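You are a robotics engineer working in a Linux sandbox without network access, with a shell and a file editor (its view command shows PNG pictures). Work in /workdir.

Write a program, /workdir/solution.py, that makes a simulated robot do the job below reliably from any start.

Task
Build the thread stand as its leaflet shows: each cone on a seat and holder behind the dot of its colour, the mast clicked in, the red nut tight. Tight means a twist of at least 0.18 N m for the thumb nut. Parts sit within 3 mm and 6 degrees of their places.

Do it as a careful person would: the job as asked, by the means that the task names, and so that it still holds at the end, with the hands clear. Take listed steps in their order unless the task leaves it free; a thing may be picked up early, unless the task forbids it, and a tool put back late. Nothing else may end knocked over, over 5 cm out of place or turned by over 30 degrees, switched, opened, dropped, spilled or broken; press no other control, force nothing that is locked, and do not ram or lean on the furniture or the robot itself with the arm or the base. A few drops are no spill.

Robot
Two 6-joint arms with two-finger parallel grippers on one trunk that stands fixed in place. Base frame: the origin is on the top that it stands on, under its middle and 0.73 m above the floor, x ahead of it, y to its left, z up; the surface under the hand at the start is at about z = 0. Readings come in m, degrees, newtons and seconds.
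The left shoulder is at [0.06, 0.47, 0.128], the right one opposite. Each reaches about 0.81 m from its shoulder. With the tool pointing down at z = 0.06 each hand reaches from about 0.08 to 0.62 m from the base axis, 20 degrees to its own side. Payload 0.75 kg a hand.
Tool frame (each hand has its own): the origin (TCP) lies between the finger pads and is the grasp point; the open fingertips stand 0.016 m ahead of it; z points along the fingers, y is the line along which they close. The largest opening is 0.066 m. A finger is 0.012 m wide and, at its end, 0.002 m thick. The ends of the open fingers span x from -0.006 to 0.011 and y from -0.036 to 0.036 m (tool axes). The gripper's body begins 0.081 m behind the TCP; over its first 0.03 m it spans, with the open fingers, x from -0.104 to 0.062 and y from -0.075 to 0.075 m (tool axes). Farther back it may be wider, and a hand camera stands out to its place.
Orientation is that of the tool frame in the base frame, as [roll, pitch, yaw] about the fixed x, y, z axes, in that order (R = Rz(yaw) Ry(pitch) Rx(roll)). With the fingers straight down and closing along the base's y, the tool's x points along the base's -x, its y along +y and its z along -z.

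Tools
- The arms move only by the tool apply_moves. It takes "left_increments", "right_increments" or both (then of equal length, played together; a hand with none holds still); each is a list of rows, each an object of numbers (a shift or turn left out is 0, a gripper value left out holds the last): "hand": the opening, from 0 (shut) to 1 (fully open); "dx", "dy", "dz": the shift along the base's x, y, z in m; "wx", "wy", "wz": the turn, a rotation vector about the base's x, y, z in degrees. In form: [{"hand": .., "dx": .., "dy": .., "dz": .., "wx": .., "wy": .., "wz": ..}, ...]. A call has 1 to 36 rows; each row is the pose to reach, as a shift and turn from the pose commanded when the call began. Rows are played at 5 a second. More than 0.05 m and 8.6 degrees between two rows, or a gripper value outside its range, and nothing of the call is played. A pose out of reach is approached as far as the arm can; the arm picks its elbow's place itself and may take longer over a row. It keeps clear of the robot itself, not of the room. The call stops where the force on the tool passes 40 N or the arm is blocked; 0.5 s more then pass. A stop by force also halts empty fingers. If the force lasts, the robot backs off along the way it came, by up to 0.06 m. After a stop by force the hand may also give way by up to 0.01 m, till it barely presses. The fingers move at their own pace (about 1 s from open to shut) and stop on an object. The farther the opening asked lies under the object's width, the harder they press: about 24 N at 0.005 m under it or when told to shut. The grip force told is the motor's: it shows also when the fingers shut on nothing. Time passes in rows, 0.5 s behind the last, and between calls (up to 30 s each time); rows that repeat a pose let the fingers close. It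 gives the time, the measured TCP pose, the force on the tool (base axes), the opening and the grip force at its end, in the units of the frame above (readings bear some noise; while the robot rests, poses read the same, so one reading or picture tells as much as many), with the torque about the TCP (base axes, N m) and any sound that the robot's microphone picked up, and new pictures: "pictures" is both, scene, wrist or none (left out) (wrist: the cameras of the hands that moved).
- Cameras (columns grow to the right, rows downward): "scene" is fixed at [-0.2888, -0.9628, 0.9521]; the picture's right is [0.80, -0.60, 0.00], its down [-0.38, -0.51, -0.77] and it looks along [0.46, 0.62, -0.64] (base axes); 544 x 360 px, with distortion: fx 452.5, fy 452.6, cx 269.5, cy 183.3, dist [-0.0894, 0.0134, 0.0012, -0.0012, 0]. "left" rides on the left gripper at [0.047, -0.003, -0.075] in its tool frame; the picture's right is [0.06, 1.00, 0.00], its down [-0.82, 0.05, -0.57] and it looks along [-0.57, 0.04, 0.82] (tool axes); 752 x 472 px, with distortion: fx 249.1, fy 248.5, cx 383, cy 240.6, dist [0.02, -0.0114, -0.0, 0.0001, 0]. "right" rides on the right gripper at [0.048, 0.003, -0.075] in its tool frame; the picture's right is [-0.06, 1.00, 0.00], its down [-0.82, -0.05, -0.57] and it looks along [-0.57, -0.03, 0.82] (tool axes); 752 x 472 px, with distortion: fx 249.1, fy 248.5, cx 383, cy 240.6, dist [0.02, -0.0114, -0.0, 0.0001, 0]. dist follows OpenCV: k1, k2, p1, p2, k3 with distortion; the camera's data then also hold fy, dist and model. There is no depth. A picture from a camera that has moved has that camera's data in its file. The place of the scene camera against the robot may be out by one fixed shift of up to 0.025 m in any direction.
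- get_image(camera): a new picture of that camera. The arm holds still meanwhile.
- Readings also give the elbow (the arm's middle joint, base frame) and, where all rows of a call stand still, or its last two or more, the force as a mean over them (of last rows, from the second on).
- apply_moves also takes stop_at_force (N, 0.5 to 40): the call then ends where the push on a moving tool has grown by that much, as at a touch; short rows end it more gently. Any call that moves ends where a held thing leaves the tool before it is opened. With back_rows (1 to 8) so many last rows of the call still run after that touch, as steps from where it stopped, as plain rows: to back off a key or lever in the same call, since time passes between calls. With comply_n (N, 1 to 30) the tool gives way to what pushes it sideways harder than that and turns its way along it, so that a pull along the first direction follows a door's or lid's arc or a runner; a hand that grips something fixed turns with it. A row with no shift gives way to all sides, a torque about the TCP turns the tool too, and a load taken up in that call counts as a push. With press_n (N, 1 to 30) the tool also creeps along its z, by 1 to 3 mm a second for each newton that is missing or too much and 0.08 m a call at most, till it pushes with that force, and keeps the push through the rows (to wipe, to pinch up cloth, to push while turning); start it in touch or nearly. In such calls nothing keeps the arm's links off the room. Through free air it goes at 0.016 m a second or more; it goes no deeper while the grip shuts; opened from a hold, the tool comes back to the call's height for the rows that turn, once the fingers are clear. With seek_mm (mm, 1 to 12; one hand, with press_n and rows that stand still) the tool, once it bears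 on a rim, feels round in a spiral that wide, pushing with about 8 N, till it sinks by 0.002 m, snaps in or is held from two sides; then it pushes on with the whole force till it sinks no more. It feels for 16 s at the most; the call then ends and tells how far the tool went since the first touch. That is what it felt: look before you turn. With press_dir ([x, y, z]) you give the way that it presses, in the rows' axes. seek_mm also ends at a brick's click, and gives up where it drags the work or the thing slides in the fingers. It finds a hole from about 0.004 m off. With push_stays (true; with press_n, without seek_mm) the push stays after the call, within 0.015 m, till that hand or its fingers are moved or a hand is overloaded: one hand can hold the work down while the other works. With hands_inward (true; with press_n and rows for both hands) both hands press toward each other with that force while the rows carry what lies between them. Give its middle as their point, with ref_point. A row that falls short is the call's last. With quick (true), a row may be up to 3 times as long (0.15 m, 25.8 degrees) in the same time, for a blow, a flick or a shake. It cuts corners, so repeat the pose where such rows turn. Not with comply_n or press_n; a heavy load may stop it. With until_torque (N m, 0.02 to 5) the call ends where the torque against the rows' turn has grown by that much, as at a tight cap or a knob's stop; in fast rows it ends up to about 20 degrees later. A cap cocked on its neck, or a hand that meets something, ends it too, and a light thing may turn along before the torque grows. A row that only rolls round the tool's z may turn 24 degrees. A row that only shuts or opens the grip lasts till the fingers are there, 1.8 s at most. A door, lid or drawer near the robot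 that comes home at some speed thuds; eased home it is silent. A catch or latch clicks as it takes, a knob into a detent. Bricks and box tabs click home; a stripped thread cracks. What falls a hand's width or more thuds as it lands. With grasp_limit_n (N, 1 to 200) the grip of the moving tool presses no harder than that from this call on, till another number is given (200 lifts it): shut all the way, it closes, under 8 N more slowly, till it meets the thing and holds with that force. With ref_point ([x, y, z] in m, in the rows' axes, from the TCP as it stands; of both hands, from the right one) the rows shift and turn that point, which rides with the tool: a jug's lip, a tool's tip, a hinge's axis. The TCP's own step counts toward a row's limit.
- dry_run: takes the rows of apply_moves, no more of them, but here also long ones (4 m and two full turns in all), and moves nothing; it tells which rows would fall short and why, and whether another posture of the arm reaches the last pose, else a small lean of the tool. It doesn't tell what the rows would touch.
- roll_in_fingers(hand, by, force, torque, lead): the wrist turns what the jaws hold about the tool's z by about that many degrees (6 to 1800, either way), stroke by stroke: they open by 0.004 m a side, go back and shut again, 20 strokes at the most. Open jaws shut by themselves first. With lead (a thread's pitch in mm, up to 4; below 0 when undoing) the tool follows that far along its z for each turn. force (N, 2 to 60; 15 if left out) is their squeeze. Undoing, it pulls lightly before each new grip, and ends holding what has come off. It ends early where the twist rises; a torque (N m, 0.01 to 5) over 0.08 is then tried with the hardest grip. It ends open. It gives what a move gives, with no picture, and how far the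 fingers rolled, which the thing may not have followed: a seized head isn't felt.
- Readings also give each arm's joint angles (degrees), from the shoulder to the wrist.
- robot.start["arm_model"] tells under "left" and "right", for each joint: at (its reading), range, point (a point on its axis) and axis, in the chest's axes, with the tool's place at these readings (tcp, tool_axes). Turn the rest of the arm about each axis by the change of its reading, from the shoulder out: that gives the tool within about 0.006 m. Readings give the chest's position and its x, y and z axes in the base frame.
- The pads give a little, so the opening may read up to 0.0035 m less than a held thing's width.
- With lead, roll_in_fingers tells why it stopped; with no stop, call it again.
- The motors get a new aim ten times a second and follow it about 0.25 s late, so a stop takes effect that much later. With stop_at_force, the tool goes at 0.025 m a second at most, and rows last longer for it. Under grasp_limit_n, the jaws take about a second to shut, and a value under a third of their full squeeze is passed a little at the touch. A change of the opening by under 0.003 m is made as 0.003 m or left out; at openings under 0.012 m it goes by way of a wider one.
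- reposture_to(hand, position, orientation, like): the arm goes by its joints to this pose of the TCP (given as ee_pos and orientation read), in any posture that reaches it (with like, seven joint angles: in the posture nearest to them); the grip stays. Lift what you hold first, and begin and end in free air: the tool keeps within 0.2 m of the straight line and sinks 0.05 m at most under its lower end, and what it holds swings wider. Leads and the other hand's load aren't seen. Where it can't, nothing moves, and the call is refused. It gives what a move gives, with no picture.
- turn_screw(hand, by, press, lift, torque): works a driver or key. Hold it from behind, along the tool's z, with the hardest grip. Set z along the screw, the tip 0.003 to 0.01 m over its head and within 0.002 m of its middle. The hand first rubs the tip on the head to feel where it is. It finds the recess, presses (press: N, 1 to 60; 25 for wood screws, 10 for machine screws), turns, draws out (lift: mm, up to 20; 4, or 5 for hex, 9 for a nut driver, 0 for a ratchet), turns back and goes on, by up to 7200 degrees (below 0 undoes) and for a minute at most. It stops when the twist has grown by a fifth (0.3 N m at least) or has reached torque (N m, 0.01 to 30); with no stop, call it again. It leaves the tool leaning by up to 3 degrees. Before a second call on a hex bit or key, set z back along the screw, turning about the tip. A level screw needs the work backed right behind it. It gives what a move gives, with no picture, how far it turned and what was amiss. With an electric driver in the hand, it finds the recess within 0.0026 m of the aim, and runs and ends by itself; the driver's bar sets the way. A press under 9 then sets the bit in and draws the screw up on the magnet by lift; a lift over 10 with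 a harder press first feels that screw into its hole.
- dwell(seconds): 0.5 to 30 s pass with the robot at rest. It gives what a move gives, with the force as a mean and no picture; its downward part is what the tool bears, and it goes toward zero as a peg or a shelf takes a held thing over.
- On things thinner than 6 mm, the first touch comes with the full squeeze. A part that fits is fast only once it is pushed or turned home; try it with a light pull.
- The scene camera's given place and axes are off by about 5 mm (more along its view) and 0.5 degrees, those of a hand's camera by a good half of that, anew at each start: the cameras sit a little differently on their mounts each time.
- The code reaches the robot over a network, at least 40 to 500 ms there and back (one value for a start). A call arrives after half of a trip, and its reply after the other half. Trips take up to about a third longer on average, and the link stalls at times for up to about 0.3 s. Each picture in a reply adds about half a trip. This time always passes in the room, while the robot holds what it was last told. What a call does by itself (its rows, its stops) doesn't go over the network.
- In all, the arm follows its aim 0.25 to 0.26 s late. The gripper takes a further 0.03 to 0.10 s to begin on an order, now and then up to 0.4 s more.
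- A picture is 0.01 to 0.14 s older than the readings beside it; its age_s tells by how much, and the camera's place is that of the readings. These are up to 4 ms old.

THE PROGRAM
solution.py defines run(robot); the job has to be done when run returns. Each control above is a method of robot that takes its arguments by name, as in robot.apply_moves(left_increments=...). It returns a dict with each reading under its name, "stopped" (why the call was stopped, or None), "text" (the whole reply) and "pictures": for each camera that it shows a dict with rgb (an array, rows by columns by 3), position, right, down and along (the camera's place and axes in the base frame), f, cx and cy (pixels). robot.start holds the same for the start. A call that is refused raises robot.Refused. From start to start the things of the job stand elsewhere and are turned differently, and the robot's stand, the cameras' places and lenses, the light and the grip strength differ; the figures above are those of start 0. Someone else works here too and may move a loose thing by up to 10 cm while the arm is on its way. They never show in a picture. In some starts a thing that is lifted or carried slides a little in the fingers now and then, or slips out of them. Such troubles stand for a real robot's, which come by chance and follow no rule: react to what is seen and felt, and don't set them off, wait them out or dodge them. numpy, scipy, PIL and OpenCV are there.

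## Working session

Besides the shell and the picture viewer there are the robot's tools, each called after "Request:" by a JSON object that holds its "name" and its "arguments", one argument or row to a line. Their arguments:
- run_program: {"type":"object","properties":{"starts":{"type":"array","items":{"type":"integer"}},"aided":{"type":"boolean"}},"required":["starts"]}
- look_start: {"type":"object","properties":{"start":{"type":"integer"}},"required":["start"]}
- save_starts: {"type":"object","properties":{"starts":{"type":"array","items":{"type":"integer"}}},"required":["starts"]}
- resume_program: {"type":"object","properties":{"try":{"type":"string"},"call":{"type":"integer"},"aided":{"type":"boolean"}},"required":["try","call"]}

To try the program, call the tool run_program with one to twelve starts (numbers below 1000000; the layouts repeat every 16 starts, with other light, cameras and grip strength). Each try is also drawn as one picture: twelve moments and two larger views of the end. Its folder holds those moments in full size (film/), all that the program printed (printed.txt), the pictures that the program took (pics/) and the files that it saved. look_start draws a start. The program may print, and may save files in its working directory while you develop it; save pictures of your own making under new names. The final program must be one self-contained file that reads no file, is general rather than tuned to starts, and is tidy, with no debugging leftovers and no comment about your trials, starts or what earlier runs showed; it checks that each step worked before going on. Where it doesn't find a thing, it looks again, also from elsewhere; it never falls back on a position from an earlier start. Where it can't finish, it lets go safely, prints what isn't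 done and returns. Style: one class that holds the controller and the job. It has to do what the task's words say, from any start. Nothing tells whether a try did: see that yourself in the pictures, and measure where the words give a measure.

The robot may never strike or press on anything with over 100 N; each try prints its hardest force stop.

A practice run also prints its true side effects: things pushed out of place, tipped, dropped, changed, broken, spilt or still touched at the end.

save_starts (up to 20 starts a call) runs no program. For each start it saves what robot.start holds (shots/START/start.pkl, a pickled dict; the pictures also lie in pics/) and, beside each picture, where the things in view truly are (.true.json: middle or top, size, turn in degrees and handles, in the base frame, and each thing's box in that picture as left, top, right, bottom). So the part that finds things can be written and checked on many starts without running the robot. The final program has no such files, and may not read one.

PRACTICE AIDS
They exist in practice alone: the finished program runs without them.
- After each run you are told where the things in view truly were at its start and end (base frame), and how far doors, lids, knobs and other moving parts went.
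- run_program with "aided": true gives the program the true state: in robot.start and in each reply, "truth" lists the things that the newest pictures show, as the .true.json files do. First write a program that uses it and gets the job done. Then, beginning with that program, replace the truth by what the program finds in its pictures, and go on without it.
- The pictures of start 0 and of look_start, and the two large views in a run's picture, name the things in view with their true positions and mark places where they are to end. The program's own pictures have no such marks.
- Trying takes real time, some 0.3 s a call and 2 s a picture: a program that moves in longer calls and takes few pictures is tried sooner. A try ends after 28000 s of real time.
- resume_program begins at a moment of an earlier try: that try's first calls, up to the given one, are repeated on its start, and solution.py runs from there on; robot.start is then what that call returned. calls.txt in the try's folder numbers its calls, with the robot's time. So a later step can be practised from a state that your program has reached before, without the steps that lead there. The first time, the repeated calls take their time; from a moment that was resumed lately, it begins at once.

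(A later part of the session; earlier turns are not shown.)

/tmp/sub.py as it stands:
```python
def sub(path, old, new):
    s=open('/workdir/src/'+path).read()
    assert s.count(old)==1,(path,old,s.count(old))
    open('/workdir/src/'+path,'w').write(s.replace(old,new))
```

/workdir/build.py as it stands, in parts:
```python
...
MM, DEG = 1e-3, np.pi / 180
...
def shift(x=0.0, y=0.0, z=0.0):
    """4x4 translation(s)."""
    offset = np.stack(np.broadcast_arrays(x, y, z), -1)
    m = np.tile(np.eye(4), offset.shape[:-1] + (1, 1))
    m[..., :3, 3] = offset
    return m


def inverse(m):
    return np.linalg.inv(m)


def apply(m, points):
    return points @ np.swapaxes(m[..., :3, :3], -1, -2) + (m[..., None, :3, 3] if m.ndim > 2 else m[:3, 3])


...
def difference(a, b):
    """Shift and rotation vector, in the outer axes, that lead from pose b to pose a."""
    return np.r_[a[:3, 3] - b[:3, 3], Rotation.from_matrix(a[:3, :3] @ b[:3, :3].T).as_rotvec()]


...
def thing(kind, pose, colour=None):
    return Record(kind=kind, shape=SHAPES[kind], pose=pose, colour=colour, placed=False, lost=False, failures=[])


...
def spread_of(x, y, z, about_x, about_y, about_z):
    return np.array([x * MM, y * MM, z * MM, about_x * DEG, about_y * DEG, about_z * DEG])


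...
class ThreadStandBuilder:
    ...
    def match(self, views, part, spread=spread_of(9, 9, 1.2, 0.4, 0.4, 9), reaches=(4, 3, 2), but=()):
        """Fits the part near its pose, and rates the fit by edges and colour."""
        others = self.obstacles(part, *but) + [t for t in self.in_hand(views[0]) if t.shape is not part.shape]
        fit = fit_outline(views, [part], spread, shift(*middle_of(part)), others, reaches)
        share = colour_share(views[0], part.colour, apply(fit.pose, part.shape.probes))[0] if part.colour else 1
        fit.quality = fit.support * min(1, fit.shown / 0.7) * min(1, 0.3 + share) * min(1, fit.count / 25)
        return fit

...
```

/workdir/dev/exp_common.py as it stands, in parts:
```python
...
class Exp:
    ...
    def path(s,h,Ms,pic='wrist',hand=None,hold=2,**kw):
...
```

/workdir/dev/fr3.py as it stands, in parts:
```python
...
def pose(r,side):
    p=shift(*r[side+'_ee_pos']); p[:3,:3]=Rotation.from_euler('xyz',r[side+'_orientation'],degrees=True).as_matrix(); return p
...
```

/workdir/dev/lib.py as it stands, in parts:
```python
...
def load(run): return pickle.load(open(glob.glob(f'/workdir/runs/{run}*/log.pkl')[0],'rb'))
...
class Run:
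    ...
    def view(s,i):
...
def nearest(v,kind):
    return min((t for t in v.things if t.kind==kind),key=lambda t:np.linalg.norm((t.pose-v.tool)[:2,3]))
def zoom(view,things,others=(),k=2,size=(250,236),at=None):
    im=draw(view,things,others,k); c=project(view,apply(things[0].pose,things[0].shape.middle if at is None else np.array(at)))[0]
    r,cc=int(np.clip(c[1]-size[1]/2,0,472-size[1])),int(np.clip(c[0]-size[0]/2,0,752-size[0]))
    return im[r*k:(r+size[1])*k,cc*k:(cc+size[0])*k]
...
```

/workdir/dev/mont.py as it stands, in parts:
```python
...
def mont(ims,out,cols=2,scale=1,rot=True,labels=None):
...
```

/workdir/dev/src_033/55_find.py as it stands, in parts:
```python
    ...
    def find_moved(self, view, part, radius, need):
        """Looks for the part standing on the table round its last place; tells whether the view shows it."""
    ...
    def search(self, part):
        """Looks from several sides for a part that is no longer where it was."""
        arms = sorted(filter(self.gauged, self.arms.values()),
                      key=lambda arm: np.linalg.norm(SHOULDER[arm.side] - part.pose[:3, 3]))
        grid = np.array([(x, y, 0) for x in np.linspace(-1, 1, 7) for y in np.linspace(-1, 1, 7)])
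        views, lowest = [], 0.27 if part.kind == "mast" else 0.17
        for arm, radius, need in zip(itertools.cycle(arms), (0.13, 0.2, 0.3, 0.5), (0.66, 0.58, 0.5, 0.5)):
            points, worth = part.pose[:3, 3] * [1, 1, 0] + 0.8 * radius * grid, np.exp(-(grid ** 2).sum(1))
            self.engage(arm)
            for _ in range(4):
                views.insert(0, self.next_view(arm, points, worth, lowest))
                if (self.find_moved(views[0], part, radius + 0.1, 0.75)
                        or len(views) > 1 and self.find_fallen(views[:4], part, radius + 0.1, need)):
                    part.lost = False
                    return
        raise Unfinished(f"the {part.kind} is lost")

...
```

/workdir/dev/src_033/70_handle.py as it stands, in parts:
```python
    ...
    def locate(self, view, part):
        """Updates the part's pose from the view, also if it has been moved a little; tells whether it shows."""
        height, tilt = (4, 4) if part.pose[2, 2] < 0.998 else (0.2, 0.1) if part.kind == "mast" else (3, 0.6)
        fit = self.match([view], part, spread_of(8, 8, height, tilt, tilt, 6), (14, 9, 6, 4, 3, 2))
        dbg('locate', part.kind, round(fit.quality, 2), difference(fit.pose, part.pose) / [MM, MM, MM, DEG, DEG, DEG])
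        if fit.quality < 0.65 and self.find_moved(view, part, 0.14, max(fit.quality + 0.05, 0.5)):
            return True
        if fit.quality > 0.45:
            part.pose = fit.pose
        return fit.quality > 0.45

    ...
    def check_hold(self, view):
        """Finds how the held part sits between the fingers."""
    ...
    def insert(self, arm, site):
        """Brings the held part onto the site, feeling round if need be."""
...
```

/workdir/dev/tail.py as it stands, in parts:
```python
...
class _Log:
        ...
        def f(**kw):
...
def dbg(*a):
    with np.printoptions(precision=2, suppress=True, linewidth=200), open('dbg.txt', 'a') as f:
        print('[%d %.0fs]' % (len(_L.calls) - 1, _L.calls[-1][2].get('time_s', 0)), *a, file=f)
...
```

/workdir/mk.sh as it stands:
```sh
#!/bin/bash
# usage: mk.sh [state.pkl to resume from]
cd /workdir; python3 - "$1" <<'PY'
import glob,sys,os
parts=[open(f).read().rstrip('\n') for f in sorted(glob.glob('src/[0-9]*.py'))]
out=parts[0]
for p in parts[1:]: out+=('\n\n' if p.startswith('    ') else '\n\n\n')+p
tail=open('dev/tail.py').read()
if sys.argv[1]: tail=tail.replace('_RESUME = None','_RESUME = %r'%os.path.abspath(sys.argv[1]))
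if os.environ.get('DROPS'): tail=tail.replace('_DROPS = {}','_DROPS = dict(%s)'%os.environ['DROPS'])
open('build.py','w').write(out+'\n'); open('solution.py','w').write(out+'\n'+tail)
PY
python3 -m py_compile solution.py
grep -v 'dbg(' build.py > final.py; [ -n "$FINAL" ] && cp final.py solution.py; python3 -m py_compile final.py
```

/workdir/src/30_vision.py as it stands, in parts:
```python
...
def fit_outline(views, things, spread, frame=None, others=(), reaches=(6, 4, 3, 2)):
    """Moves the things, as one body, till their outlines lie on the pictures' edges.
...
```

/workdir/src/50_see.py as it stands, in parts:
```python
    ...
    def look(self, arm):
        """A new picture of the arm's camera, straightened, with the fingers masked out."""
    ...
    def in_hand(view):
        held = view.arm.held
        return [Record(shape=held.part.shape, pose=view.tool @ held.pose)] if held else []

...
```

```bash
cd /workdir && dev/x <<'E'
import re
for d in sorted(glob.glob('/workdir/runs/03[1-4]*/dbg.txt')+glob.glob('/workdir/runs/025*/dbg.txt')):
    name=d.split('/')[-2]
    if not os.path.exists(d.replace('dbg.txt','log.pkl')): continue
    ids=[int(m) for m in re.findall(r'\[(\d+) \d+s\] locate mast',open(d).read())]
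    if not ids: continue
    r=Run(name) if len(glob.glob(f'/workdir/runs/{name}*'))==1 else None
    if r is None: continue
    out=[]
    for i in ids[:2]:
        v=r.view(i); b=r.b; m=nearest(v,'mast'); sp=spread_of(8,8,.2,.1,.1,6); p=m.pose
        def best(p):
            m.pose=p; fits=[b.match([v],m,sp,(14,9,6,4,3,2))]
            m.pose=b.match([v],m,spread_of(8,8,.2,.1,.1,.05),(14,9,6,4)).pose; fits.append(b.match([v],m,sp,(3,2,2)))
            m.pose=p; m.pose=b.match([v],m,spread_of(8,8,.2,.1,.1,.05),(14,9,6,4)).pose; fits.append(b.match([v],m,spread_of(3,3,1.5,.5,.5,4),(3,2,2)))
            m.pose=p
            return fits
        F=best(p)
        out.append(' '.join('%.2f(%+.0f)'%(f.quality,difference(f.pose,p)[5]/DEG) for f in F))
    bl=nearest(v,'block'); v=r.view(ids[0]); b=r.b; m=nearest(v,'mast'); bl=b.block
    t=thing('mast in block',bl.pose,'wood'); f=b.match([v],t,spread_of(8,8,1.2,.4,.4,6),(14,9,6,4,3,2),(m,bl))
    print(name[4:],*out,'both %.2f (%+.0f)'%(f.quality,difference(f.pose,t.pose)[5]/DEG),sep='   ')
E
```

```text
start100   0.79(+0) 0.79(+0) 0.80(-0)   0.70(+1) 0.72(+1) 0.69(+1)   both 0.61 (-1)
start101   0.60(+0) 0.58(+0) 0.55(+0)   0.71(-0) 0.75(+1) 0.72(+0)   both 0.57 (-2)
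start96   0.64(-1) 0.66(-1) 0.73(+1)   0.66(-0) 0.68(-0) 0.71(+1)   both 0.53 (-1)
start97   0.72(+1) 0.72(+0) 0.71(+0)   0.76(-0) 0.76(-0) 0.76(-0)   both 0.63 (-0)
start98   0.44(-3) 0.63(+2) 0.69(+1)   0.75(-0) 0.79(+0) 0.79(+0)   both 0.46 (-8)
start2030   0.59(-0) 0.60(+0) 0.70(+0)   0.73(+0) 0.72(+1) 0.76(+1)   both 0.54 (+3)
start2035   0.81(-1) 0.83(-1) 0.83(-0)   0.80(+1) 0.80(+1) 0.81(+2)   both 0.70 (+0)
start2047   0.76(+0) 0.77(-0) 0.76(-1)   0.79(-1) 0.81(+0) 0.79(-0)   both 0.68 (+1)
start2051   0.77(-0) 0.76(-0) 0.78(-0)   0.83(-1) 0.81(-0) 0.81(+0)   both 0.68 (-0)
start2061   0.71(+1) 0.70(+1) 0.75(+1)   0.80(+0) 0.80(+1) 0.80(+0)   both 0.43 (+3)
start2065   0.79(+2) 0.82(+1) 0.81(-1)   0.73(+0) 0.74(-0) 0.75(-1)   both 0.57 (-0)
start2096   0.69(-0) 0.70(+0) 0.71(+1)   0.76(+1) 0.77(+1) 0.79(+2)   both 0.59 (-0)
start99   0.71(-1) 0.68(-1) 0.71(+1)   0.79(-0) 0.81(+0) 0.82(+2)   both 0.63 (+1)
start101   0.61(-0) 0.62(-0) 0.65(-0)   0.69(+1) 0.72(+1) 0.69(+1)   both 0.50 (-2)
start102   0.79(+2) 0.80(+2) 0.70(+1)   0.84(-1) 0.85(-1) 0.85(-1)   both 0.63 (+1)
start103   0.80(-2) 0.79(-2) 0.83(-2)   0.79(+1) 0.79(+1) 0.80(+2)   both 0.66 (+1)
start104   0.68(+2) 0.73(+0) 0.73(-0)   0.74(-0) 0.75(+0) 0.74(+0)   both 0.62 (+1)
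start105   0.49(-5) 0.53(-4) 0.52(-0)   0.73(+3) 0.74(+4) 0.75(+3)   both 0.52 (+2)
start106   0.83(-0) 0.85(+0) 0.87(+1)   0.82(+0) 0.81(+0) 0.82(+1)   both 0.67 (+1)
start107   0.75(+1) 0.74(+1) 0.80(+1)   0.66(-1) 0.64(-1) 0.71(-2)   both 0.61 (+1)
start108   0.75(-2) 0.77(-1) 0.76(-0)   0.79(+0) 0.81(+1) 0.84(+1)   both 0.68 (-1)
start111   0.74(-2) 0.74(-2) 0.74(-2)   0.78(-1) 0.75(-0) 0.75(-0)   both 0.55 (-0)
start99   0.72(-1) 0.70(-1) 0.70(-0)   0.83(-1) 0.82(+0) 0.83(+2)   both 0.62 (+0)
start201   0.50(-8) 0.55(-5) 0.61(-2)   0.63(+5) 0.60(+4) 0.63(+2)   both 0.54 (-1)
start206   0.65(+2) 0.64(+3) 0.66(+2)   0.70(-1) 0.71(+0) 0.74(-0)   both 0.56 (+2)
```

```bash
cd /workdir && cp dev/src_033/30_vision.py dev/src_033/50_see.py src/ && python3 - <<'E'
import sys; sys.path.insert(0,'/tmp')
from sub import sub
sub('70_handle.py','''        height, tilt = (4, 4) if part.pose[2, 2] < 0.998 else (0.2, 0.1) if part.kind == "mast" else (3, 0.6)
        fit = self.match([view], part, spread_of(8, 8, height, tilt, tilt, 6), (14, 9, 6, 4, 3, 2))
''','''        upright = part.pose[2, 2] > 0.998
        if upright and part.kind == "mast":  # its flanks mirror the table, and their false edges would twist it
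            rough = self.match([view], part, spread_of(8, 8, 0.2, 0.1, 0.1, 0.05), (14, 9, 6, 4)).pose
            fit = self.match([view], thing("mast", rough), spread_of(3, 3, 1, 0.4, 0.4, 4), (3, 2, 2), [part])
        else:
            height, tilt = (3, 0.6) if upright else (4, 4)
            fit = self.match([view], part, spread_of(8, 8, height, tilt, tilt, 6), (14, 9, 6, 4, 3, 2))
''')
sub('55_find.py','''                if (self.find_moved(views[0], part, radius + 0.1, 0.75)
''','''                if (self.find_moved(views[0], part, radius + 0.1, need if part.kind == "mast" else 0.75)
''')
E
./mk.sh; sed -n 241,250p runs/034_start206/dbg.txt; dev/x <<'E'
import json
from PIL import Image
r=Run('034_start206'); ims=[]
def cam(d,i):
    j=json.load(open(f'/workdir/runs/{d}/pics/{i}_right.json')); m=shift(*j['position']); m[:3,:3]=Rotation.from_matrix(np.transpose([j[k] for k in('right','down','along')])).as_matrix(); return m
def other(i0,d,i):
    "the picture i of run d, with the calibration of call i0"
    v0=r.view(i0); arm=v0.arm; held=arm.held
    rep=dict(r.rb.reply); rep['pictures']={'right':dict(rep['pictures']['right'],rgb=np.array(Image.open(f'/workdir/runs/{d}/pics/{i}_right.png').convert('RGB')))}
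    tool=cam(d,i)@inverse(arm.told_mount); rep['right_ee_pos']=tool[:3,3]; rep['right_orientation']=Rotation.from_matrix(tool[:3,:3]).as_euler('xyz',degrees=True)
    r.rb.reply=rep; v=r.b.look(arm); v.things=v0.things; return v
B.dbg=print
v=other(334,'033_start206',380); b=r.b; top=[nearest(v,'mast'),nearest(v,'bar')]
f=fit_outline([v],top,spread_of(3,3,1.5,.25,.25,1),top[0].pose@shift(z=.19),b.in_hand(v),(10,7,5,3,2)); print(f.support,f.count,difference(f.pose@shift(z=.2),top[0].pose@shift(z=.2))/[MM,MM,MM,DEG,DEG,DEG])
ch=f.pose@inverse(top[0].pose)
for t in top: t.pose=ch@t.pose
ims.append(zoom(v,top,b.in_hand(v),k=5,size=(120,130),at=(0,0,.2)))
for i in (382,392,394):
    v=other(336,'033_start206',i); b.check_hold(v); h=b.in_hand(v)
    print(i,'collar - stud top',(h[0].pose[:3,3]-apply(top[0].pose,np.array([0,0,.201])))*1000, 'in tool axes',v.tool[:3,:3].T@(h[0].pose[:3,3]-apply(top[0].pose,np.array([0,0,.211])))*1000)
    ims.append(zoom(v,h+top[:1],k=5,size=(120,130)))
mont(ims,'/tmp/m.png',cols=4,scale=.62)
E
```

```text
[339 591s] lowered [ 0.93  1.08 -0.36  0.08  0.38  0.06] 9
[340 592s] lowered [ 0.75  0.43  1.8   0.2  -0.06 -0.22] 0
[343 596s] placed 0.68 [ 0.15  0.12 -1.08 -0.01  0.01 -0.  ]
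[343 596s] PLAN nut [ 115.45 -148.13] right 0 2.65 nut
[345 601s] locate nut 0.94 [-0.1   1.24  1.36  0.12  0.02 -0.02]
[347 604s] locate nut 0.94 [-0.32 -0.3   0.18  0.03  0.12  0.01]
[349 606s] at grasp [-0.14 -0.18 -0.45 -0.07  0.11 -0.07]
[350 607s] width 30.200000000000003
[352 609s] in hand 0.94 33 [-0.11  0.42  0.2  -0.02  0.11 -0.01]
[354 616s] mast 0.81 88 [ 0.33 -0.28 -0.72 -0.02  0.    0.06]
0.8482758620689655 145 [-0.79 -1.43  1.73  0.08  0.06  0.23]
in hand 0.67 15 [-0.21 -0.09 -0.49  0.   -0.03 -0.  ]
382 collar - stud top [0.04 3.85 9.26] in tool axes [3.42 0.01 1.95]
wide 0.24 0.34
in hand 0.34 24 [-5.05 -0.74 15.08  0.06  5.17  0.07]
392 collar - stud top [ -0.97 -23.13   9.67] in tool axes [-22.    -0.82  -7.13]
wide 0.36 0.36
in hand 0.36 14 [ 0.76 -0.05  0.27 -0.   -0.06  0.  ]
394 collar - stud top [2.07 4.35 6.52] in tool axes [3.05 2.06 4.67]
```

View /tmp/m.png

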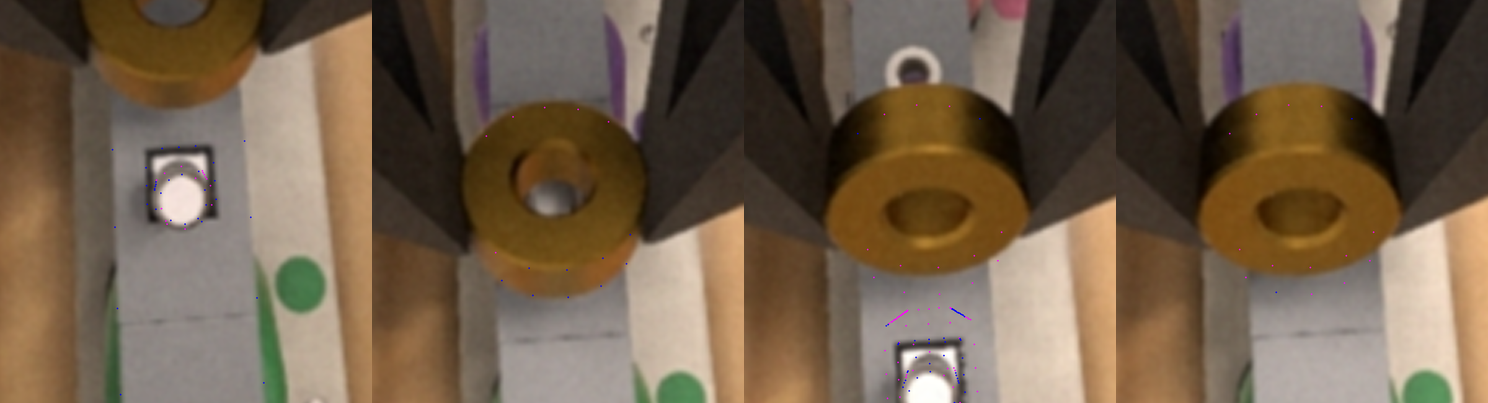

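```bash
cd /workdir && dev/x <<'E'
import re
ims=[];L=[];obs=[]
for d in sorted(glob.glob('/workdir/runs/03[1-4]*/dbg.txt')+glob.glob('/workdir/runs/025*/dbg.txt')):
    name=d.split('/')[-2]
    if not os.path.exists(d.replace('dbg.txt','log.pkl')) or len(glob.glob(f'/workdir/runs/{name}*'))>1: continue
    t=open(d).read()
    ms=list(re.finditer(r'PLAN collar [^\n]* collar\n',t))
    if not ms: continue
    s=t[ms[-1].end():]; s=s[:s.find('PLAN')]
    al=re.findall(r'\[(\d+) \d+s\] align',s)
    if not al: continue
    r=Run(name); v=r.view(int(al[0])); r.b.check_hold(v); h=r.b.in_hand(v)
    low=re.findall(r'lowered \[(.*?)\] (-?\d+)',s)
    print(name,al,'blocked' if 'BLOCKED' in s else '',[(round(float(a.split()[2]),1),b) for a,b in low], 'in hand',(v.arm.held.pose[:3,3]*1000).round(1))
    obs.append((v,h[0].pose))
    if len(ims)<12: ims.append(zoom(v,h,k=5,size=(76,76))); L.append(name[4:])
mont(ims,'/tmp/m.png',cols=4,scale=1,labels=L)
for v,p in obs: v.arm=None; v.things=None; v.held=None
pickle.dump(obs,open('/tmp/collar_obs.pkl','wb'))
E
```

```text
025_start100 ['336']  [(-1.9, '14'), (0.8, '0')] in hand [ 4.9 -0.1 22.7]
025_start101 ['338']  [(0.3, '14'), (0.9, '0')] in hand [ 6.7 -0.1 22.8]
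025_start96 ['346']  [(3.0, '14'), (0.1, '0')] in hand [ 4.3  0.  23.1]
025_start97 ['350']  [(1.4, '14'), (1.2, '0')] in hand [ 6.1  0.  21.6]
025_start98 ['333']  [(0.4, '14'), (1.2, '0')] in hand [ 4.6 -0.1 19.3]
031_start2030 ['339', '341', '343']  [(6.8, '14'), (-1.0, '9'), (1.9, '0')] in hand [ 2.1 -0.2 19.3]
031_start2035 ['288']  [(-0.8, '14'), (0.4, '0')] in hand [-0.2 -0.  21.8]
031_start2047 ['361']  [(0.9, '14'), (2.1, '0')] in hand [ 3.5  0.  21.8]
031_start2051 ['278']  [(3.0, '14'), (0.9, '0')] in hand [ 5.2 -0.2 21.5]
031_start2061 ['316']  [(7.9, '14'), (0.5, '9'), (-2.8, '0')] in hand [ 2.3 -0.1 20.7]
031_start2065 ['352']  [(0.7, '14'), (0.9, '0')] in hand [ 5.6  0.  20.8]
031_start2096 ['323']  [(3.2, '14'), (3.5, '0'), (5.1, '-5')] in hand [ 3.1  0.  21.8]
031_start99 ['302']  [(2.8, '14'), (0.3, '0')] in hand [-0.9  0.  25.6]
032_start101 ['314']  [(3.6, '14'), (2.0, '0')] in hand [ 5.4 -0.1 22.3]
032_start102 ['322']  [(0.2, '14'), (1.0, '0')] in hand [ 4.  -0.1 22.9]
032_start103 ['328']  [(1.8, '14'), (0.0, '0')] in hand [ 6.1 -0.1 20.1]
032_start104 ['290']  [(1.3, '14'), (1.2, '0')] in hand [-0.   0.4 21.5]
032_start105 ['332']  [(2.7, '14'), (1.2, '0')] in hand [ 4.7 -0.1 20.6]
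032_start106 ['345']  [(0.5, '14'), (1.0, '0')] in hand [ 7.1  0.  21. ]
032_start107 ['304']  [(2.1, '14'), (1.3, '0')] in hand [ 0.7 -0.3 21.2]
032_start108 ['326']  [(0.3, '14'), (1.4, '0')] in hand [ 3.9 -0.  19.2]
032_start111 ['321']  [(-0.7, '14'), (1.7, '0')] in hand [ 2.7  0.1 20.3]
032_start99 ['286', '288']  [(-0.4, '14'), (6.0, '0'), (3.5, '-5')] in hand [-5.5 -0.1 29. ]
034_start201 ['352']  [(1.0, '14'), (0.7, '0')] in hand [ 3.7 -0.1 22.9]
034_start206 ['336']  [(4.4, '14'), (-0.4, '9'), (1.8, '0')] in hand [ 2.7 -0.  21.8]
```

View /tmp/m.png

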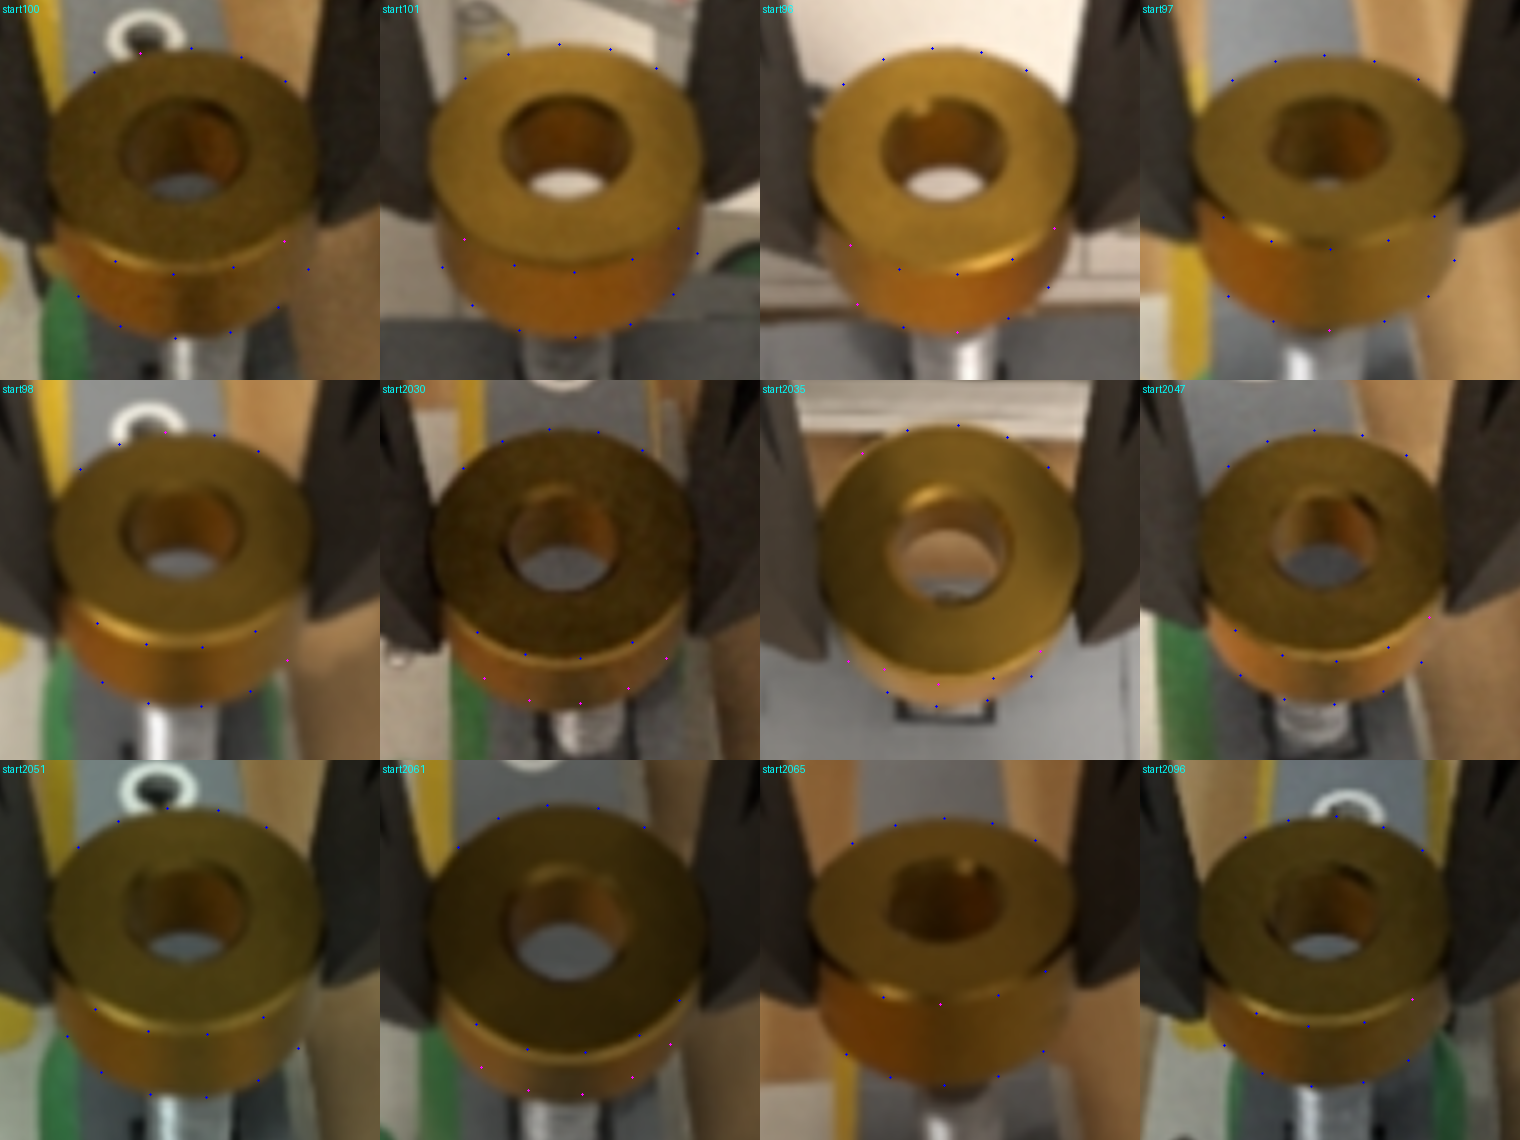

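```bash
cd /workdir && ./mk.sh && python3 - <<'E'
import json,glob
f=sorted(glob.glob('/workdir/shots/2030/pics/*.true.json'))
for t in json.load(open(f[0]))if isinstance(json.load(open(f[0])),list) else json.load(open(f[0])).get('things',[]):
    if 'collar' in t['name'] or 'nut' in t['name']: print(t)
E
cat dev/summ.py
```

```text
{'name': 'brass collar', 'centre': [0.417, -0.103, 0.005], 'size': [0.022, 0.021, 0.01], 'yaw': -19.0, 'tilt': 0, 'foot_top_z': [0.0, 0.01], 'box': [65, 130, 96, 153]}
{'name': 'thumb nut', 'centre': [0.118, -0.145, 0.008], 'size': [0.032, 0.032, 0.016], 'yaw': -118.0, 'tilt': 0, 'foot_top_z': [0.0, 0.016]}
"one-screen summary of runs"
import sys,glob,re,numpy as np
for d in sorted(sum((glob.glob(f'/workdir/runs/{a}*') for a in sys.argv[1:]),[]),key=lambda d:(d.split('/')[-1][:3],int(d.split('start')[1]))):
    L=open(d+'/dbg.txt').read().split('\n'); out=[]
    nums=lambda l:np.array([float(x) for x in l.split('[')[2].split(']')[0].split()])
    for l in L:
        w=l.split()
        if len(w)<3 or not l.startswith('['): continue
        k=w[2]; at=w[0][1:]
        if k=='PLAN': cur=w[3]; out.append(f"{w[3][:2]}{'L' if 'left' in l else ''}{w[-3] if w[-3]!='0' else ''}{'>t' if w[-1]=='table' else ''}")
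        elif k in('STOP',): out.append(f"<{at} {l.split('hand): ')[-1][:42] if 'hand)' in l else l[14:70]}>")
        elif k=='SETBACK': out.append(f"<{at} SB {' '.join(w[3:])}>")
        elif k=='again': out.append(f"<{at} again {' '.join(w[3:])}>")
        elif k=='BLOCKED': out.append(f"<{at} blocked {w[3]}>")
        elif k=='in' and (np.abs(nums(l)[:3]).max()>2.5 or np.abs(nums(l)[3:]).max()>3 or float(w[4])<.5): out.append(f"<{at} hand {w[4]} {nums(l).round().astype(int)}>")
        elif k=='placed' and (float(w[3])<.55 or np.abs(nums(l)[:3]).max()>2.5): out.append(f"<{at} placed {w[3]} {nums(l).round().astype(int)}>")
        elif k=='at' and np.abs(nums(l)[:3]).max()>2.6: out.append(f"<{at} grasp {nums(l)[:3].round().astype(int)}>")
        elif k=='plate' and w[3]=='None': out.append('np')
        elif k=='press' and w[3]!='15': out.append(f'<press {w[3]}>')
        elif k=='TIGHT': out.append('TIGHT '+w[3])
        elif k=='route' and w[-1]=='None': out.append('nr')
        elif k=='fallen': out.append(f"<{at} F {w[3]} {nums(l).round().astype(int) if l.count('[')>1 else ''}>")
        elif k=='DROP': out.append(f'<{at} DROP {w[5]}/{w[7]}>')
        elif k=='UNFINISHED': out.append(' '.join(w[2:]))
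        elif k=='Traceback': out.append('EXC '+[x for x in L if x][-1])
    print(d.split('/')[-1],' '.join(out),'\n')
```

Request:
{"name": "run_program", "arguments": {
  "starts": [212,213,214,215,216,217,218,219,220,221],
  "aided": true
}}

```text
start 212: the simulator could not run this start; take another

start 213: the simulator could not run this start; take another

start 214: the program ran to its end; ended at 987 s after 436 calls; force stops 0; side effects: none; picture: runs/035_start214/film.png
truly, at the start (base frame, m): cone seat middle [0.31, 0.196, 0.006], turned -86.0 degrees; cone holder middle [0.182, 0.211, 0.021], turned -57.0 degrees; overlock thread cone middle [0.354, -0.448, 0.054], turned -112.0 degrees; cone seat middle [0.365, 0.281, 0.006], turned -107.0 degrees; cone holder middle [0.155, 0.085, 0.021], turned -64.0 degrees; overlock thread cone middle [0.493, -0.457, 0.054], turned -59.0 degrees; cone seat middle [0.387, 0.152, 0.006], turned -84.0 degrees; cone holder middle [0.238, 0.062, 0.021], turned -96.0 degrees; overlock thread cone middle [0.299, -0.355, 0.054], turned -104.0 degrees; cone seat middle [0.584, 0.235, 0.006], turned -103.0 degrees; cone holder middle [0.185, -0.036, 0.021], turned -101.0 degrees; overlock thread cone middle [0.422, -0.336, 0.054], turned -123.0 degrees; thread guide bar middle [0.298, -0.041, 0.006], turned -87.0 degrees; brass collar middle [0.109, -0.069, 0.005], turned -43.0 degrees; square mast middle [0.158, -0.256, 0.111], turned -72.0 degrees; thumb nut middle [0.264, -0.265, 0.008], turned -92.0 degrees
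truly, at the end (base frame, m): cone seat middle [0.41, -0.131, 0.018], turned -117.0 degrees; cone holder middle [0.41, 0.054, 0.044], turned -27.0 degrees; overlock thread cone middle [0.411, 0.054, 0.077], turned -96.0 degrees; cone seat middle [0.41, 0.054, 0.018], turned -121.0 degrees; overlock thread cone middle [0.408, -0.028, 0.077], turned 1.0 degrees; cone seat middle [0.41, -0.214, 0.018], turned -144.0 degrees; overlock thread cone middle [0.411, -0.131, 0.077], turned -88.0 degrees; cone seat middle [0.41, -0.028, 0.018], turned -132.0 degrees; overlock thread cone middle [0.409, -0.215, 0.077], turned -108.0 degrees; thread guide bar middle [0.41, -0.08, 0.183], turned -90.0 degrees; brass collar middle [0.409, -0.08, 0.194], turned -42.0 degrees; square mast middle [0.41, -0.08, 0.113], turned -90.0 degrees; thumb nut middle [0.41, -0.08, 0.207], turned -104.0 degrees; press ram middle [0.405, 0.449, 0.054], turned -90.0 degrees; pivot pin middle [0.405, 0.399, 0.03], turned -90.0 degrees; palm knob middle [0.26, 0.505, 0.013], turned -90.0 degrees
Starting the step anew: the holder is not where it was.
The thread stand is built.
real 1677 cpu 95

start 215: the program ran to its end; ended at 861 s after 397 calls; force stops 0; side effects: none; picture: runs/035_start215/film.png
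truly, at the start (base frame, m): cone seat middle [0.315, 0.05, 0.006], turned -89.0 degrees; cone holder middle [0.138, -0.018, 0.021], turned -89.0 degrees; overlock thread cone middle [0.396, -0.537, 0.054], turned -80.0 degrees; cone seat middle [0.37, 0.159, 0.006], turned -53.0 degrees; cone holder middle [0.202, 0.041, 0.021], turned -89.0 degrees; overlock thread cone middle [0.541, -0.533, 0.054], turned -116.0 degrees; cone seat middle [0.466, 0.035, 0.006], turned -102.0 degrees; cone holder middle [0.226, -0.017, 0.021], turned -124.0 degrees; overlock thread cone middle [0.341, -0.393, 0.054], turned -102.0 degrees; cone seat middle [0.56, 0.124, 0.006], turned -80.0 degrees; cone holder middle [0.182, -0.128, 0.021], turned -111.0 degrees; overlock thread cone middle [0.445, -0.42, 0.054], turned -74.0 degrees; thread guide bar middle [0.303, -0.144, 0.006], turned -92.0 degrees; brass collar middle [0.482, -0.356, 0.005], turned -71.0 degrees; square mast middle [0.257, -0.408, 0.111], turned -76.0 degrees; thumb nut middle [0.225, -0.185, 0.008], turned -13.0 degrees
truly, at the end (base frame, m): cone seat middle [0.41, -0.232, 0.018], turned -89.0 degrees; cone holder middle [0.409, -0.232, 0.044], turned -119.0 degrees; overlock thread cone middle [0.411, -0.046, 0.077], turned -22.0 degrees; cone seat middle [0.411, -0.046, 0.018], turned -85.0 degrees; overlock thread cone middle [0.408, -0.128, 0.077], turned -70.0 degrees; cone seat middle [0.411, -0.314, 0.018], turned -177.0 degrees; cone holder middle [0.41, -0.128, 0.044], turned -124.0 degrees; overlock thread cone middle [0.408, -0.232, 0.077], turned -87.0 degrees; cone seat middle [0.41, -0.127, 0.018], turned -94.0 degrees; cone holder middle [0.41, -0.314, 0.044], turned -157.0 degrees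; overlock thread cone middle [0.41, -0.313, 0.077], turned -59.0 degrees; thread guide bar middle [0.41, -0.18, 0.183], turned -90.0 degrees; square mast middle [0.41, -0.18, 0.113], turned -90.0 degrees; thumb nut middle [0.41, -0.18, 0.207], turned -81.0 degrees; mast block middle [0.255, -0.408, 0.02], turned -76.0 degrees; palm knob middle [0.26, 0.405, 0.013], turned -90.0 degrees
The thread stand is built.
real 1603 cpu 100

start 216: the program ran to its end; ended at 930 s after 419 calls; force stops 0; side effects: none; picture: runs/035_start216/film.png
truly, at the start (base frame, m): cone seat middle [0.337, 0.0, 0.006], turned -74.0 degrees; cone holder middle [0.301, 0.117, 0.021], turned -58.0 degrees; overlock thread cone middle [0.329, -0.57, 0.054], turned -69.0 degrees; cone seat middle [0.376, 0.099, 0.006], turned -115.0 degrees; cone holder middle [0.228, -0.026, 0.021], turned -126.0 degrees; overlock thread cone middle [0.438, -0.572, 0.054], turned -57.0 degrees; cone seat middle [0.469, 0.018, 0.006], turned -112.0 degrees; cone holder middle [0.162, -0.142, 0.021], turned -53.0 degrees; overlock thread cone middle [0.343, -0.482, 0.054], turned -107.0 degrees; cone seat middle [0.482, 0.148, 0.006], turned 147.0 degrees; cone holder middle [0.304, -0.162, 0.021], turned -122.0 degrees; overlock thread cone middle [0.469, -0.486, 0.054], turned -98.0 degrees; thread guide bar middle [0.099, -0.262, 0.006], turned 93.0 degrees; brass collar middle [0.483, -0.414, 0.005], turned 57.0 degrees; square mast middle [0.22, -0.461, 0.111], turned -59.0 degrees; thumb nut middle [0.291, -0.313, 0.008], turned 168.0 degrees
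truly, at the end (base frame, m): cone seat middle [0.411, -0.363, 0.018], turned -105.0 degrees; overlock thread cone middle [0.411, -0.095, 0.077], turned -25.0 degrees; cone seat middle [0.41, -0.178, 0.018], turned 94.0 degrees; cone holder middle [0.411, -0.177, 0.044], turned -127.0 degrees; overlock thread cone middle [0.411, -0.176, 0.077], turned -27.0 degrees; cone seat middle [0.41, -0.281, 0.018], turned -121.0 degrees; cone holder middle [0.411, -0.282, 0.044], turned -69.0 degrees; overlock thread cone middle [0.41, -0.282, 0.077], turned -78.0 degrees; cone seat middle [0.41, -0.096, 0.018], turned 72.0 degrees; cone holder middle [0.41, -0.364, 0.044], turned -168.0 degrees; overlock thread cone middle [0.411, -0.363, 0.077], turned -68.0 degrees; thread guide bar middle [0.41, -0.23, 0.183], turned 90.0 degrees; brass collar middle [0.41, -0.23, 0.194], turned -138.0 degrees; square mast middle [0.41, -0.23, 0.113], turned -90.0 degrees; thumb nut middle [0.41, -0.23, 0.207], turned 101.0 degrees; palm knob middle [0.26, 0.355, 0.013], turned -90.0 degrees
Starting the step anew: the seat is not where it was.
The thread stand is built.
real 1625 cpu 100

start 217: the simulator could not run this start; take another

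start 218: the simulator could not run this start; take another

start 219: the simulator could not run this start; take another

start 220: the simulator could not run this start; take another

start 221: the simulator could not run this start; take another
```

```bash
cd /workdir; ls -la runs/035_start212 runs/035_start217 runs/033_start200 | head -40; df -h . | tail -1; free -g | head -2; du -sh runs; python3 dev/summ.py 035_start214 035_start215 035_start216
```

```text
runs/033_start200:
total 108
drwxr-xr-x   4 agent agent  4096 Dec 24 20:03 .
drwxr-xr-x 100 agent agent  4096 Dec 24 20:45 ..
drwxr-xr-x   2 agent agent  4096 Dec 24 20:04 .link
drwxr-xr-x   2 agent agent  4096 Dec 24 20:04 pics
-rw-r--r--   1 agent agent     0 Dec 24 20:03 printed.txt
-rw-r--r--   1 agent agent 90694 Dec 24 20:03 solution.py

runs/035_start212:
total 112
drwxr-xr-x   4 agent agent  4096 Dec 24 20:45 .
drwxr-xr-x 100 agent agent  4096 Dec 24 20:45 ..
drwxr-xr-x   2 agent agent  4096 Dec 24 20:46 .link
drwxr-xr-x   2 agent agent  4096 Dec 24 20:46 pics
-rw-r--r--   1 agent agent     0 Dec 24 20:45 printed.txt
-rw-r--r--   1 agent agent 97477 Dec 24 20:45 solution.py

runs/035_start217:
total 112
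drwxr-xr-x   4 agent agent  4096 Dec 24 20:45 .
drwxr-xr-x 100 agent agent  4096 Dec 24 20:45 ..
drwxr-xr-x   2 agent agent  4096 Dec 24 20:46 .link
drwxr-xr-x   2 agent agent  4096 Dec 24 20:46 pics
-rw-r--r--   1 agent agent     0 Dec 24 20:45 printed.txt
-rw-r--r--   1 agent agent 97477 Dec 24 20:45 solution.py
/dev/vda        252G   18G   64G  22% /
               total        used        free      shared  buff/cache   available
Mem:               3           0           2           0           1           3
14G	runs
035_start214 seL seL20 seL10>t se nr nr seL10>t se nr nr hoL ho10 <165 again 0.75 [-44.55 -31.64 1.23]> <165 SB the holder is not where it was> ho10 ho10 <202 placed 0.83 [0 0 3 0 0 0]> ho co30 np np np co10 co co ma10 ba10 co10 nu10 <430 the torque grew by the amount asked; the c> TIGHT True 

035_start215 seL20 seL20>t se se10 se20 nr nr nr nr ho10 ho ho ho <194 placed 0.81 [0 1 3 0 0 0]> co10 co <220 grasp [-2 -1 -3]> co-12 co ma ba10 co20 nu <391 the torque grew by the amount asked; the c> TIGHT True 

035_start216 seL30 se30 nr nr se20 <69 again 1.0 [66.24 25.05 0.02]> <69 SB the seat is not where it was> seL30>t <78 hand 0.72 [-3  0  1  0  0  0]> se se ho30 ho ho ho co co nr co co ma ba <311 hand 0.91 [ 2  0 -1  0 -8  0]> co-12 nu <409 the torque grew by the amount asked; the c> TIGHT True 
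```

```bash
cd /workdir && for s in 033_start200 033_start205 033_start207 033_start208 033_start209 035_start212 035_start213 035_start217 035_start218 035_start219 035_start220 035_start221; do echo $s $(ls runs/$s/pics | grep -c png) $(ls runs/$s | tr '\n' ' '); done; ps aux --sort=-rss | head -5 | cut -c1-150; dev/x <<'E'
import re
for name in ('035_start214','035_start215','035_start216'):
    t=open(f'/workdir/runs/{name}/dbg.txt').read(); r=Run(name)
    for kind,nm,mid in (('collar','brass collar',.005),('nut','thumb nut',.008)):
        ms=list(re.finditer(r'PLAN %s [^\n]* %s\n'%(kind,kind),t)); s=t[ms[-1].end():]; s=s[:s.find('PLAN')] if 'PLAN' in s else s
        print(name,kind,re.findall(r'locate \w+ (.*)',s))
        for i in re.findall(r'\[(\d+) \d+s\] align',s):
            v=r.view(int(i)); r.b.check_hold(v); h=r.b.in_hand(v)[0]; m=nearest(v,'mast'); T={x['name']:x for x in r.calls[int(i)][2]['truth']}
            est=apply(h.pose,np.array([0,0,mid]))-apply(m.pose,np.array([0,0,.201]))
            if nm in T and 'square mast' in T: print('  ',i,'est',est*1000,'true',(np.array(T[nm]['centre'])-T['square mast']['centre']-[0,0,.1005])*1000,'tilt',T[nm].get('tilt'),T['square mast'].get('tilt'),'heading',-v.tool[:2,0])
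        print('  ',re.findall(r'lowered (.*)',s))
E
```

```text
033_start200 16 pics printed.txt solution.py
033_start205 16 pics printed.txt solution.py
033_start207 15 pics printed.txt solution.py
033_start208 16 pics printed.txt solution.py
033_start209 14 pics printed.txt solution.py
035_start212 16 pics printed.txt solution.py
035_start213 19 dbg.txt pics printed.txt solution.py state_28.pkl
035_start217 16 pics printed.txt solution.py
035_start218 16 pics printed.txt solution.py
035_start219 12 pics printed.txt solution.py
035_start220 16 pics printed.txt solution.py
035_start221 13 pics printed.txt solution.py
USER       PID %CPU %MEM    VSZ   RSS TTY      STAT START   TIME COMMAND
root         1  0.8  0.3  66540 14380 ?        S<Ll 15:09   3:03 /process_api --firecracker-init --addr 0.0.0.0:2024 --max-ws-buffer-size 32768 --bloc
agent    11400  0.0  0.1   7112  4220 ?        R    21:15   0:00 ps aux --sort=-rss
agent      445  0.0  0.0   6068  3548 ?        Ss   15:09   0:00 bash /dev/fd/3
035_start214 collar ['0.93 [-1.12  1.38  1.44  0.12  0.01 -0.  ]', '0.9 [-0.27 -0.18 -0.06  0.    0.01  0.  ]']
   347 est [ 0.72 -0.37 15.97] true [ 1.   0.  16.5] tilt 0 0 heading [0.01 0.98]
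   ['[-0.84 -0.71  1.01 -0.08  0.    0.05] 14', '[-0.76 -0.57  0.09  0.09 -0.22  0.2 ] 0']
035_start214 nut ['0.94 [ 0.55  0.89  0.71  0.08 -0.07  0.  ]', '0.92 [ 0.14  0.32 -0.81 -0.01 -0.08 -0.02]']
   366 est [ 1.25  1.45 19.8 ] true [ 1.   1.  19.5] tilt 1 0 heading [0.6  0.79]
   ['[0.02 0.27 0.7  0.2  0.01 0.15] 0']
035_start215 collar ['0.93 [ 0.13  1.2   0.68  0.14 -0.05  0.01]', '0.87 [ 0.02 -0.11  0.04  0.01 -0.12 -0.02]']
   322 est [ 0.09 -0.44 15.92] true [ 0.   0.  15.5] tilt 0 0 heading [ 0.94 -0.05]
   ['[-0.07  0.9   0.45 -0.04 -0.26  0.01] 14', '[-0.37  0.16  0.22  0.16 -0.08 -0.06] 0']
035_start215 nut ['0.92 [ 0.18 -0.9  -0.21  0.01  0.12  0.  ]', '0.94 [-0.02 -0.15 -0.21  0.03  0.1  -0.  ]']
   340 est [ 0.81  0.99 17.01] true [ 1.   1.  16.5] tilt 1 0 heading [0.81 0.58]
   ['[ 0.    0.08  1.59  0.22 -0.29 -0.02] 0']
035_start216 collar ['0.79 [ 0.13  0.09 -3.27 -0.04 -0.04  0.01]', '0.86 [-0.23  0.38  1.64 -0.07 -0.09  0.02]']
   334 est [ 0.11  0.87 16.61] true [ 1.   1.  18.5] tilt 1 0 heading [-0.04  0.98]
   ['[-0.32 -0.23 -0.29  0.26 -0.13  0.07] 14', '[-0.47  0.38 -1.67  0.22  0.16  0.2 ] 0']
035_start216 nut ['0.86 [-0.59 -0.92  0.8  -0.05  0.08 -0.  ]', '0.88 [-0.24 -0.03 -0.38 -0.03 -0.    0.  ]']
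   353 est [ 0.32 -1.56 17.48] true [ 0.  -1.  17.5] tilt 0 0 heading [0.99 0.14]
   ['[-0.58  0.17  0.51 -0.07 -0.28  0.12] 0']
```

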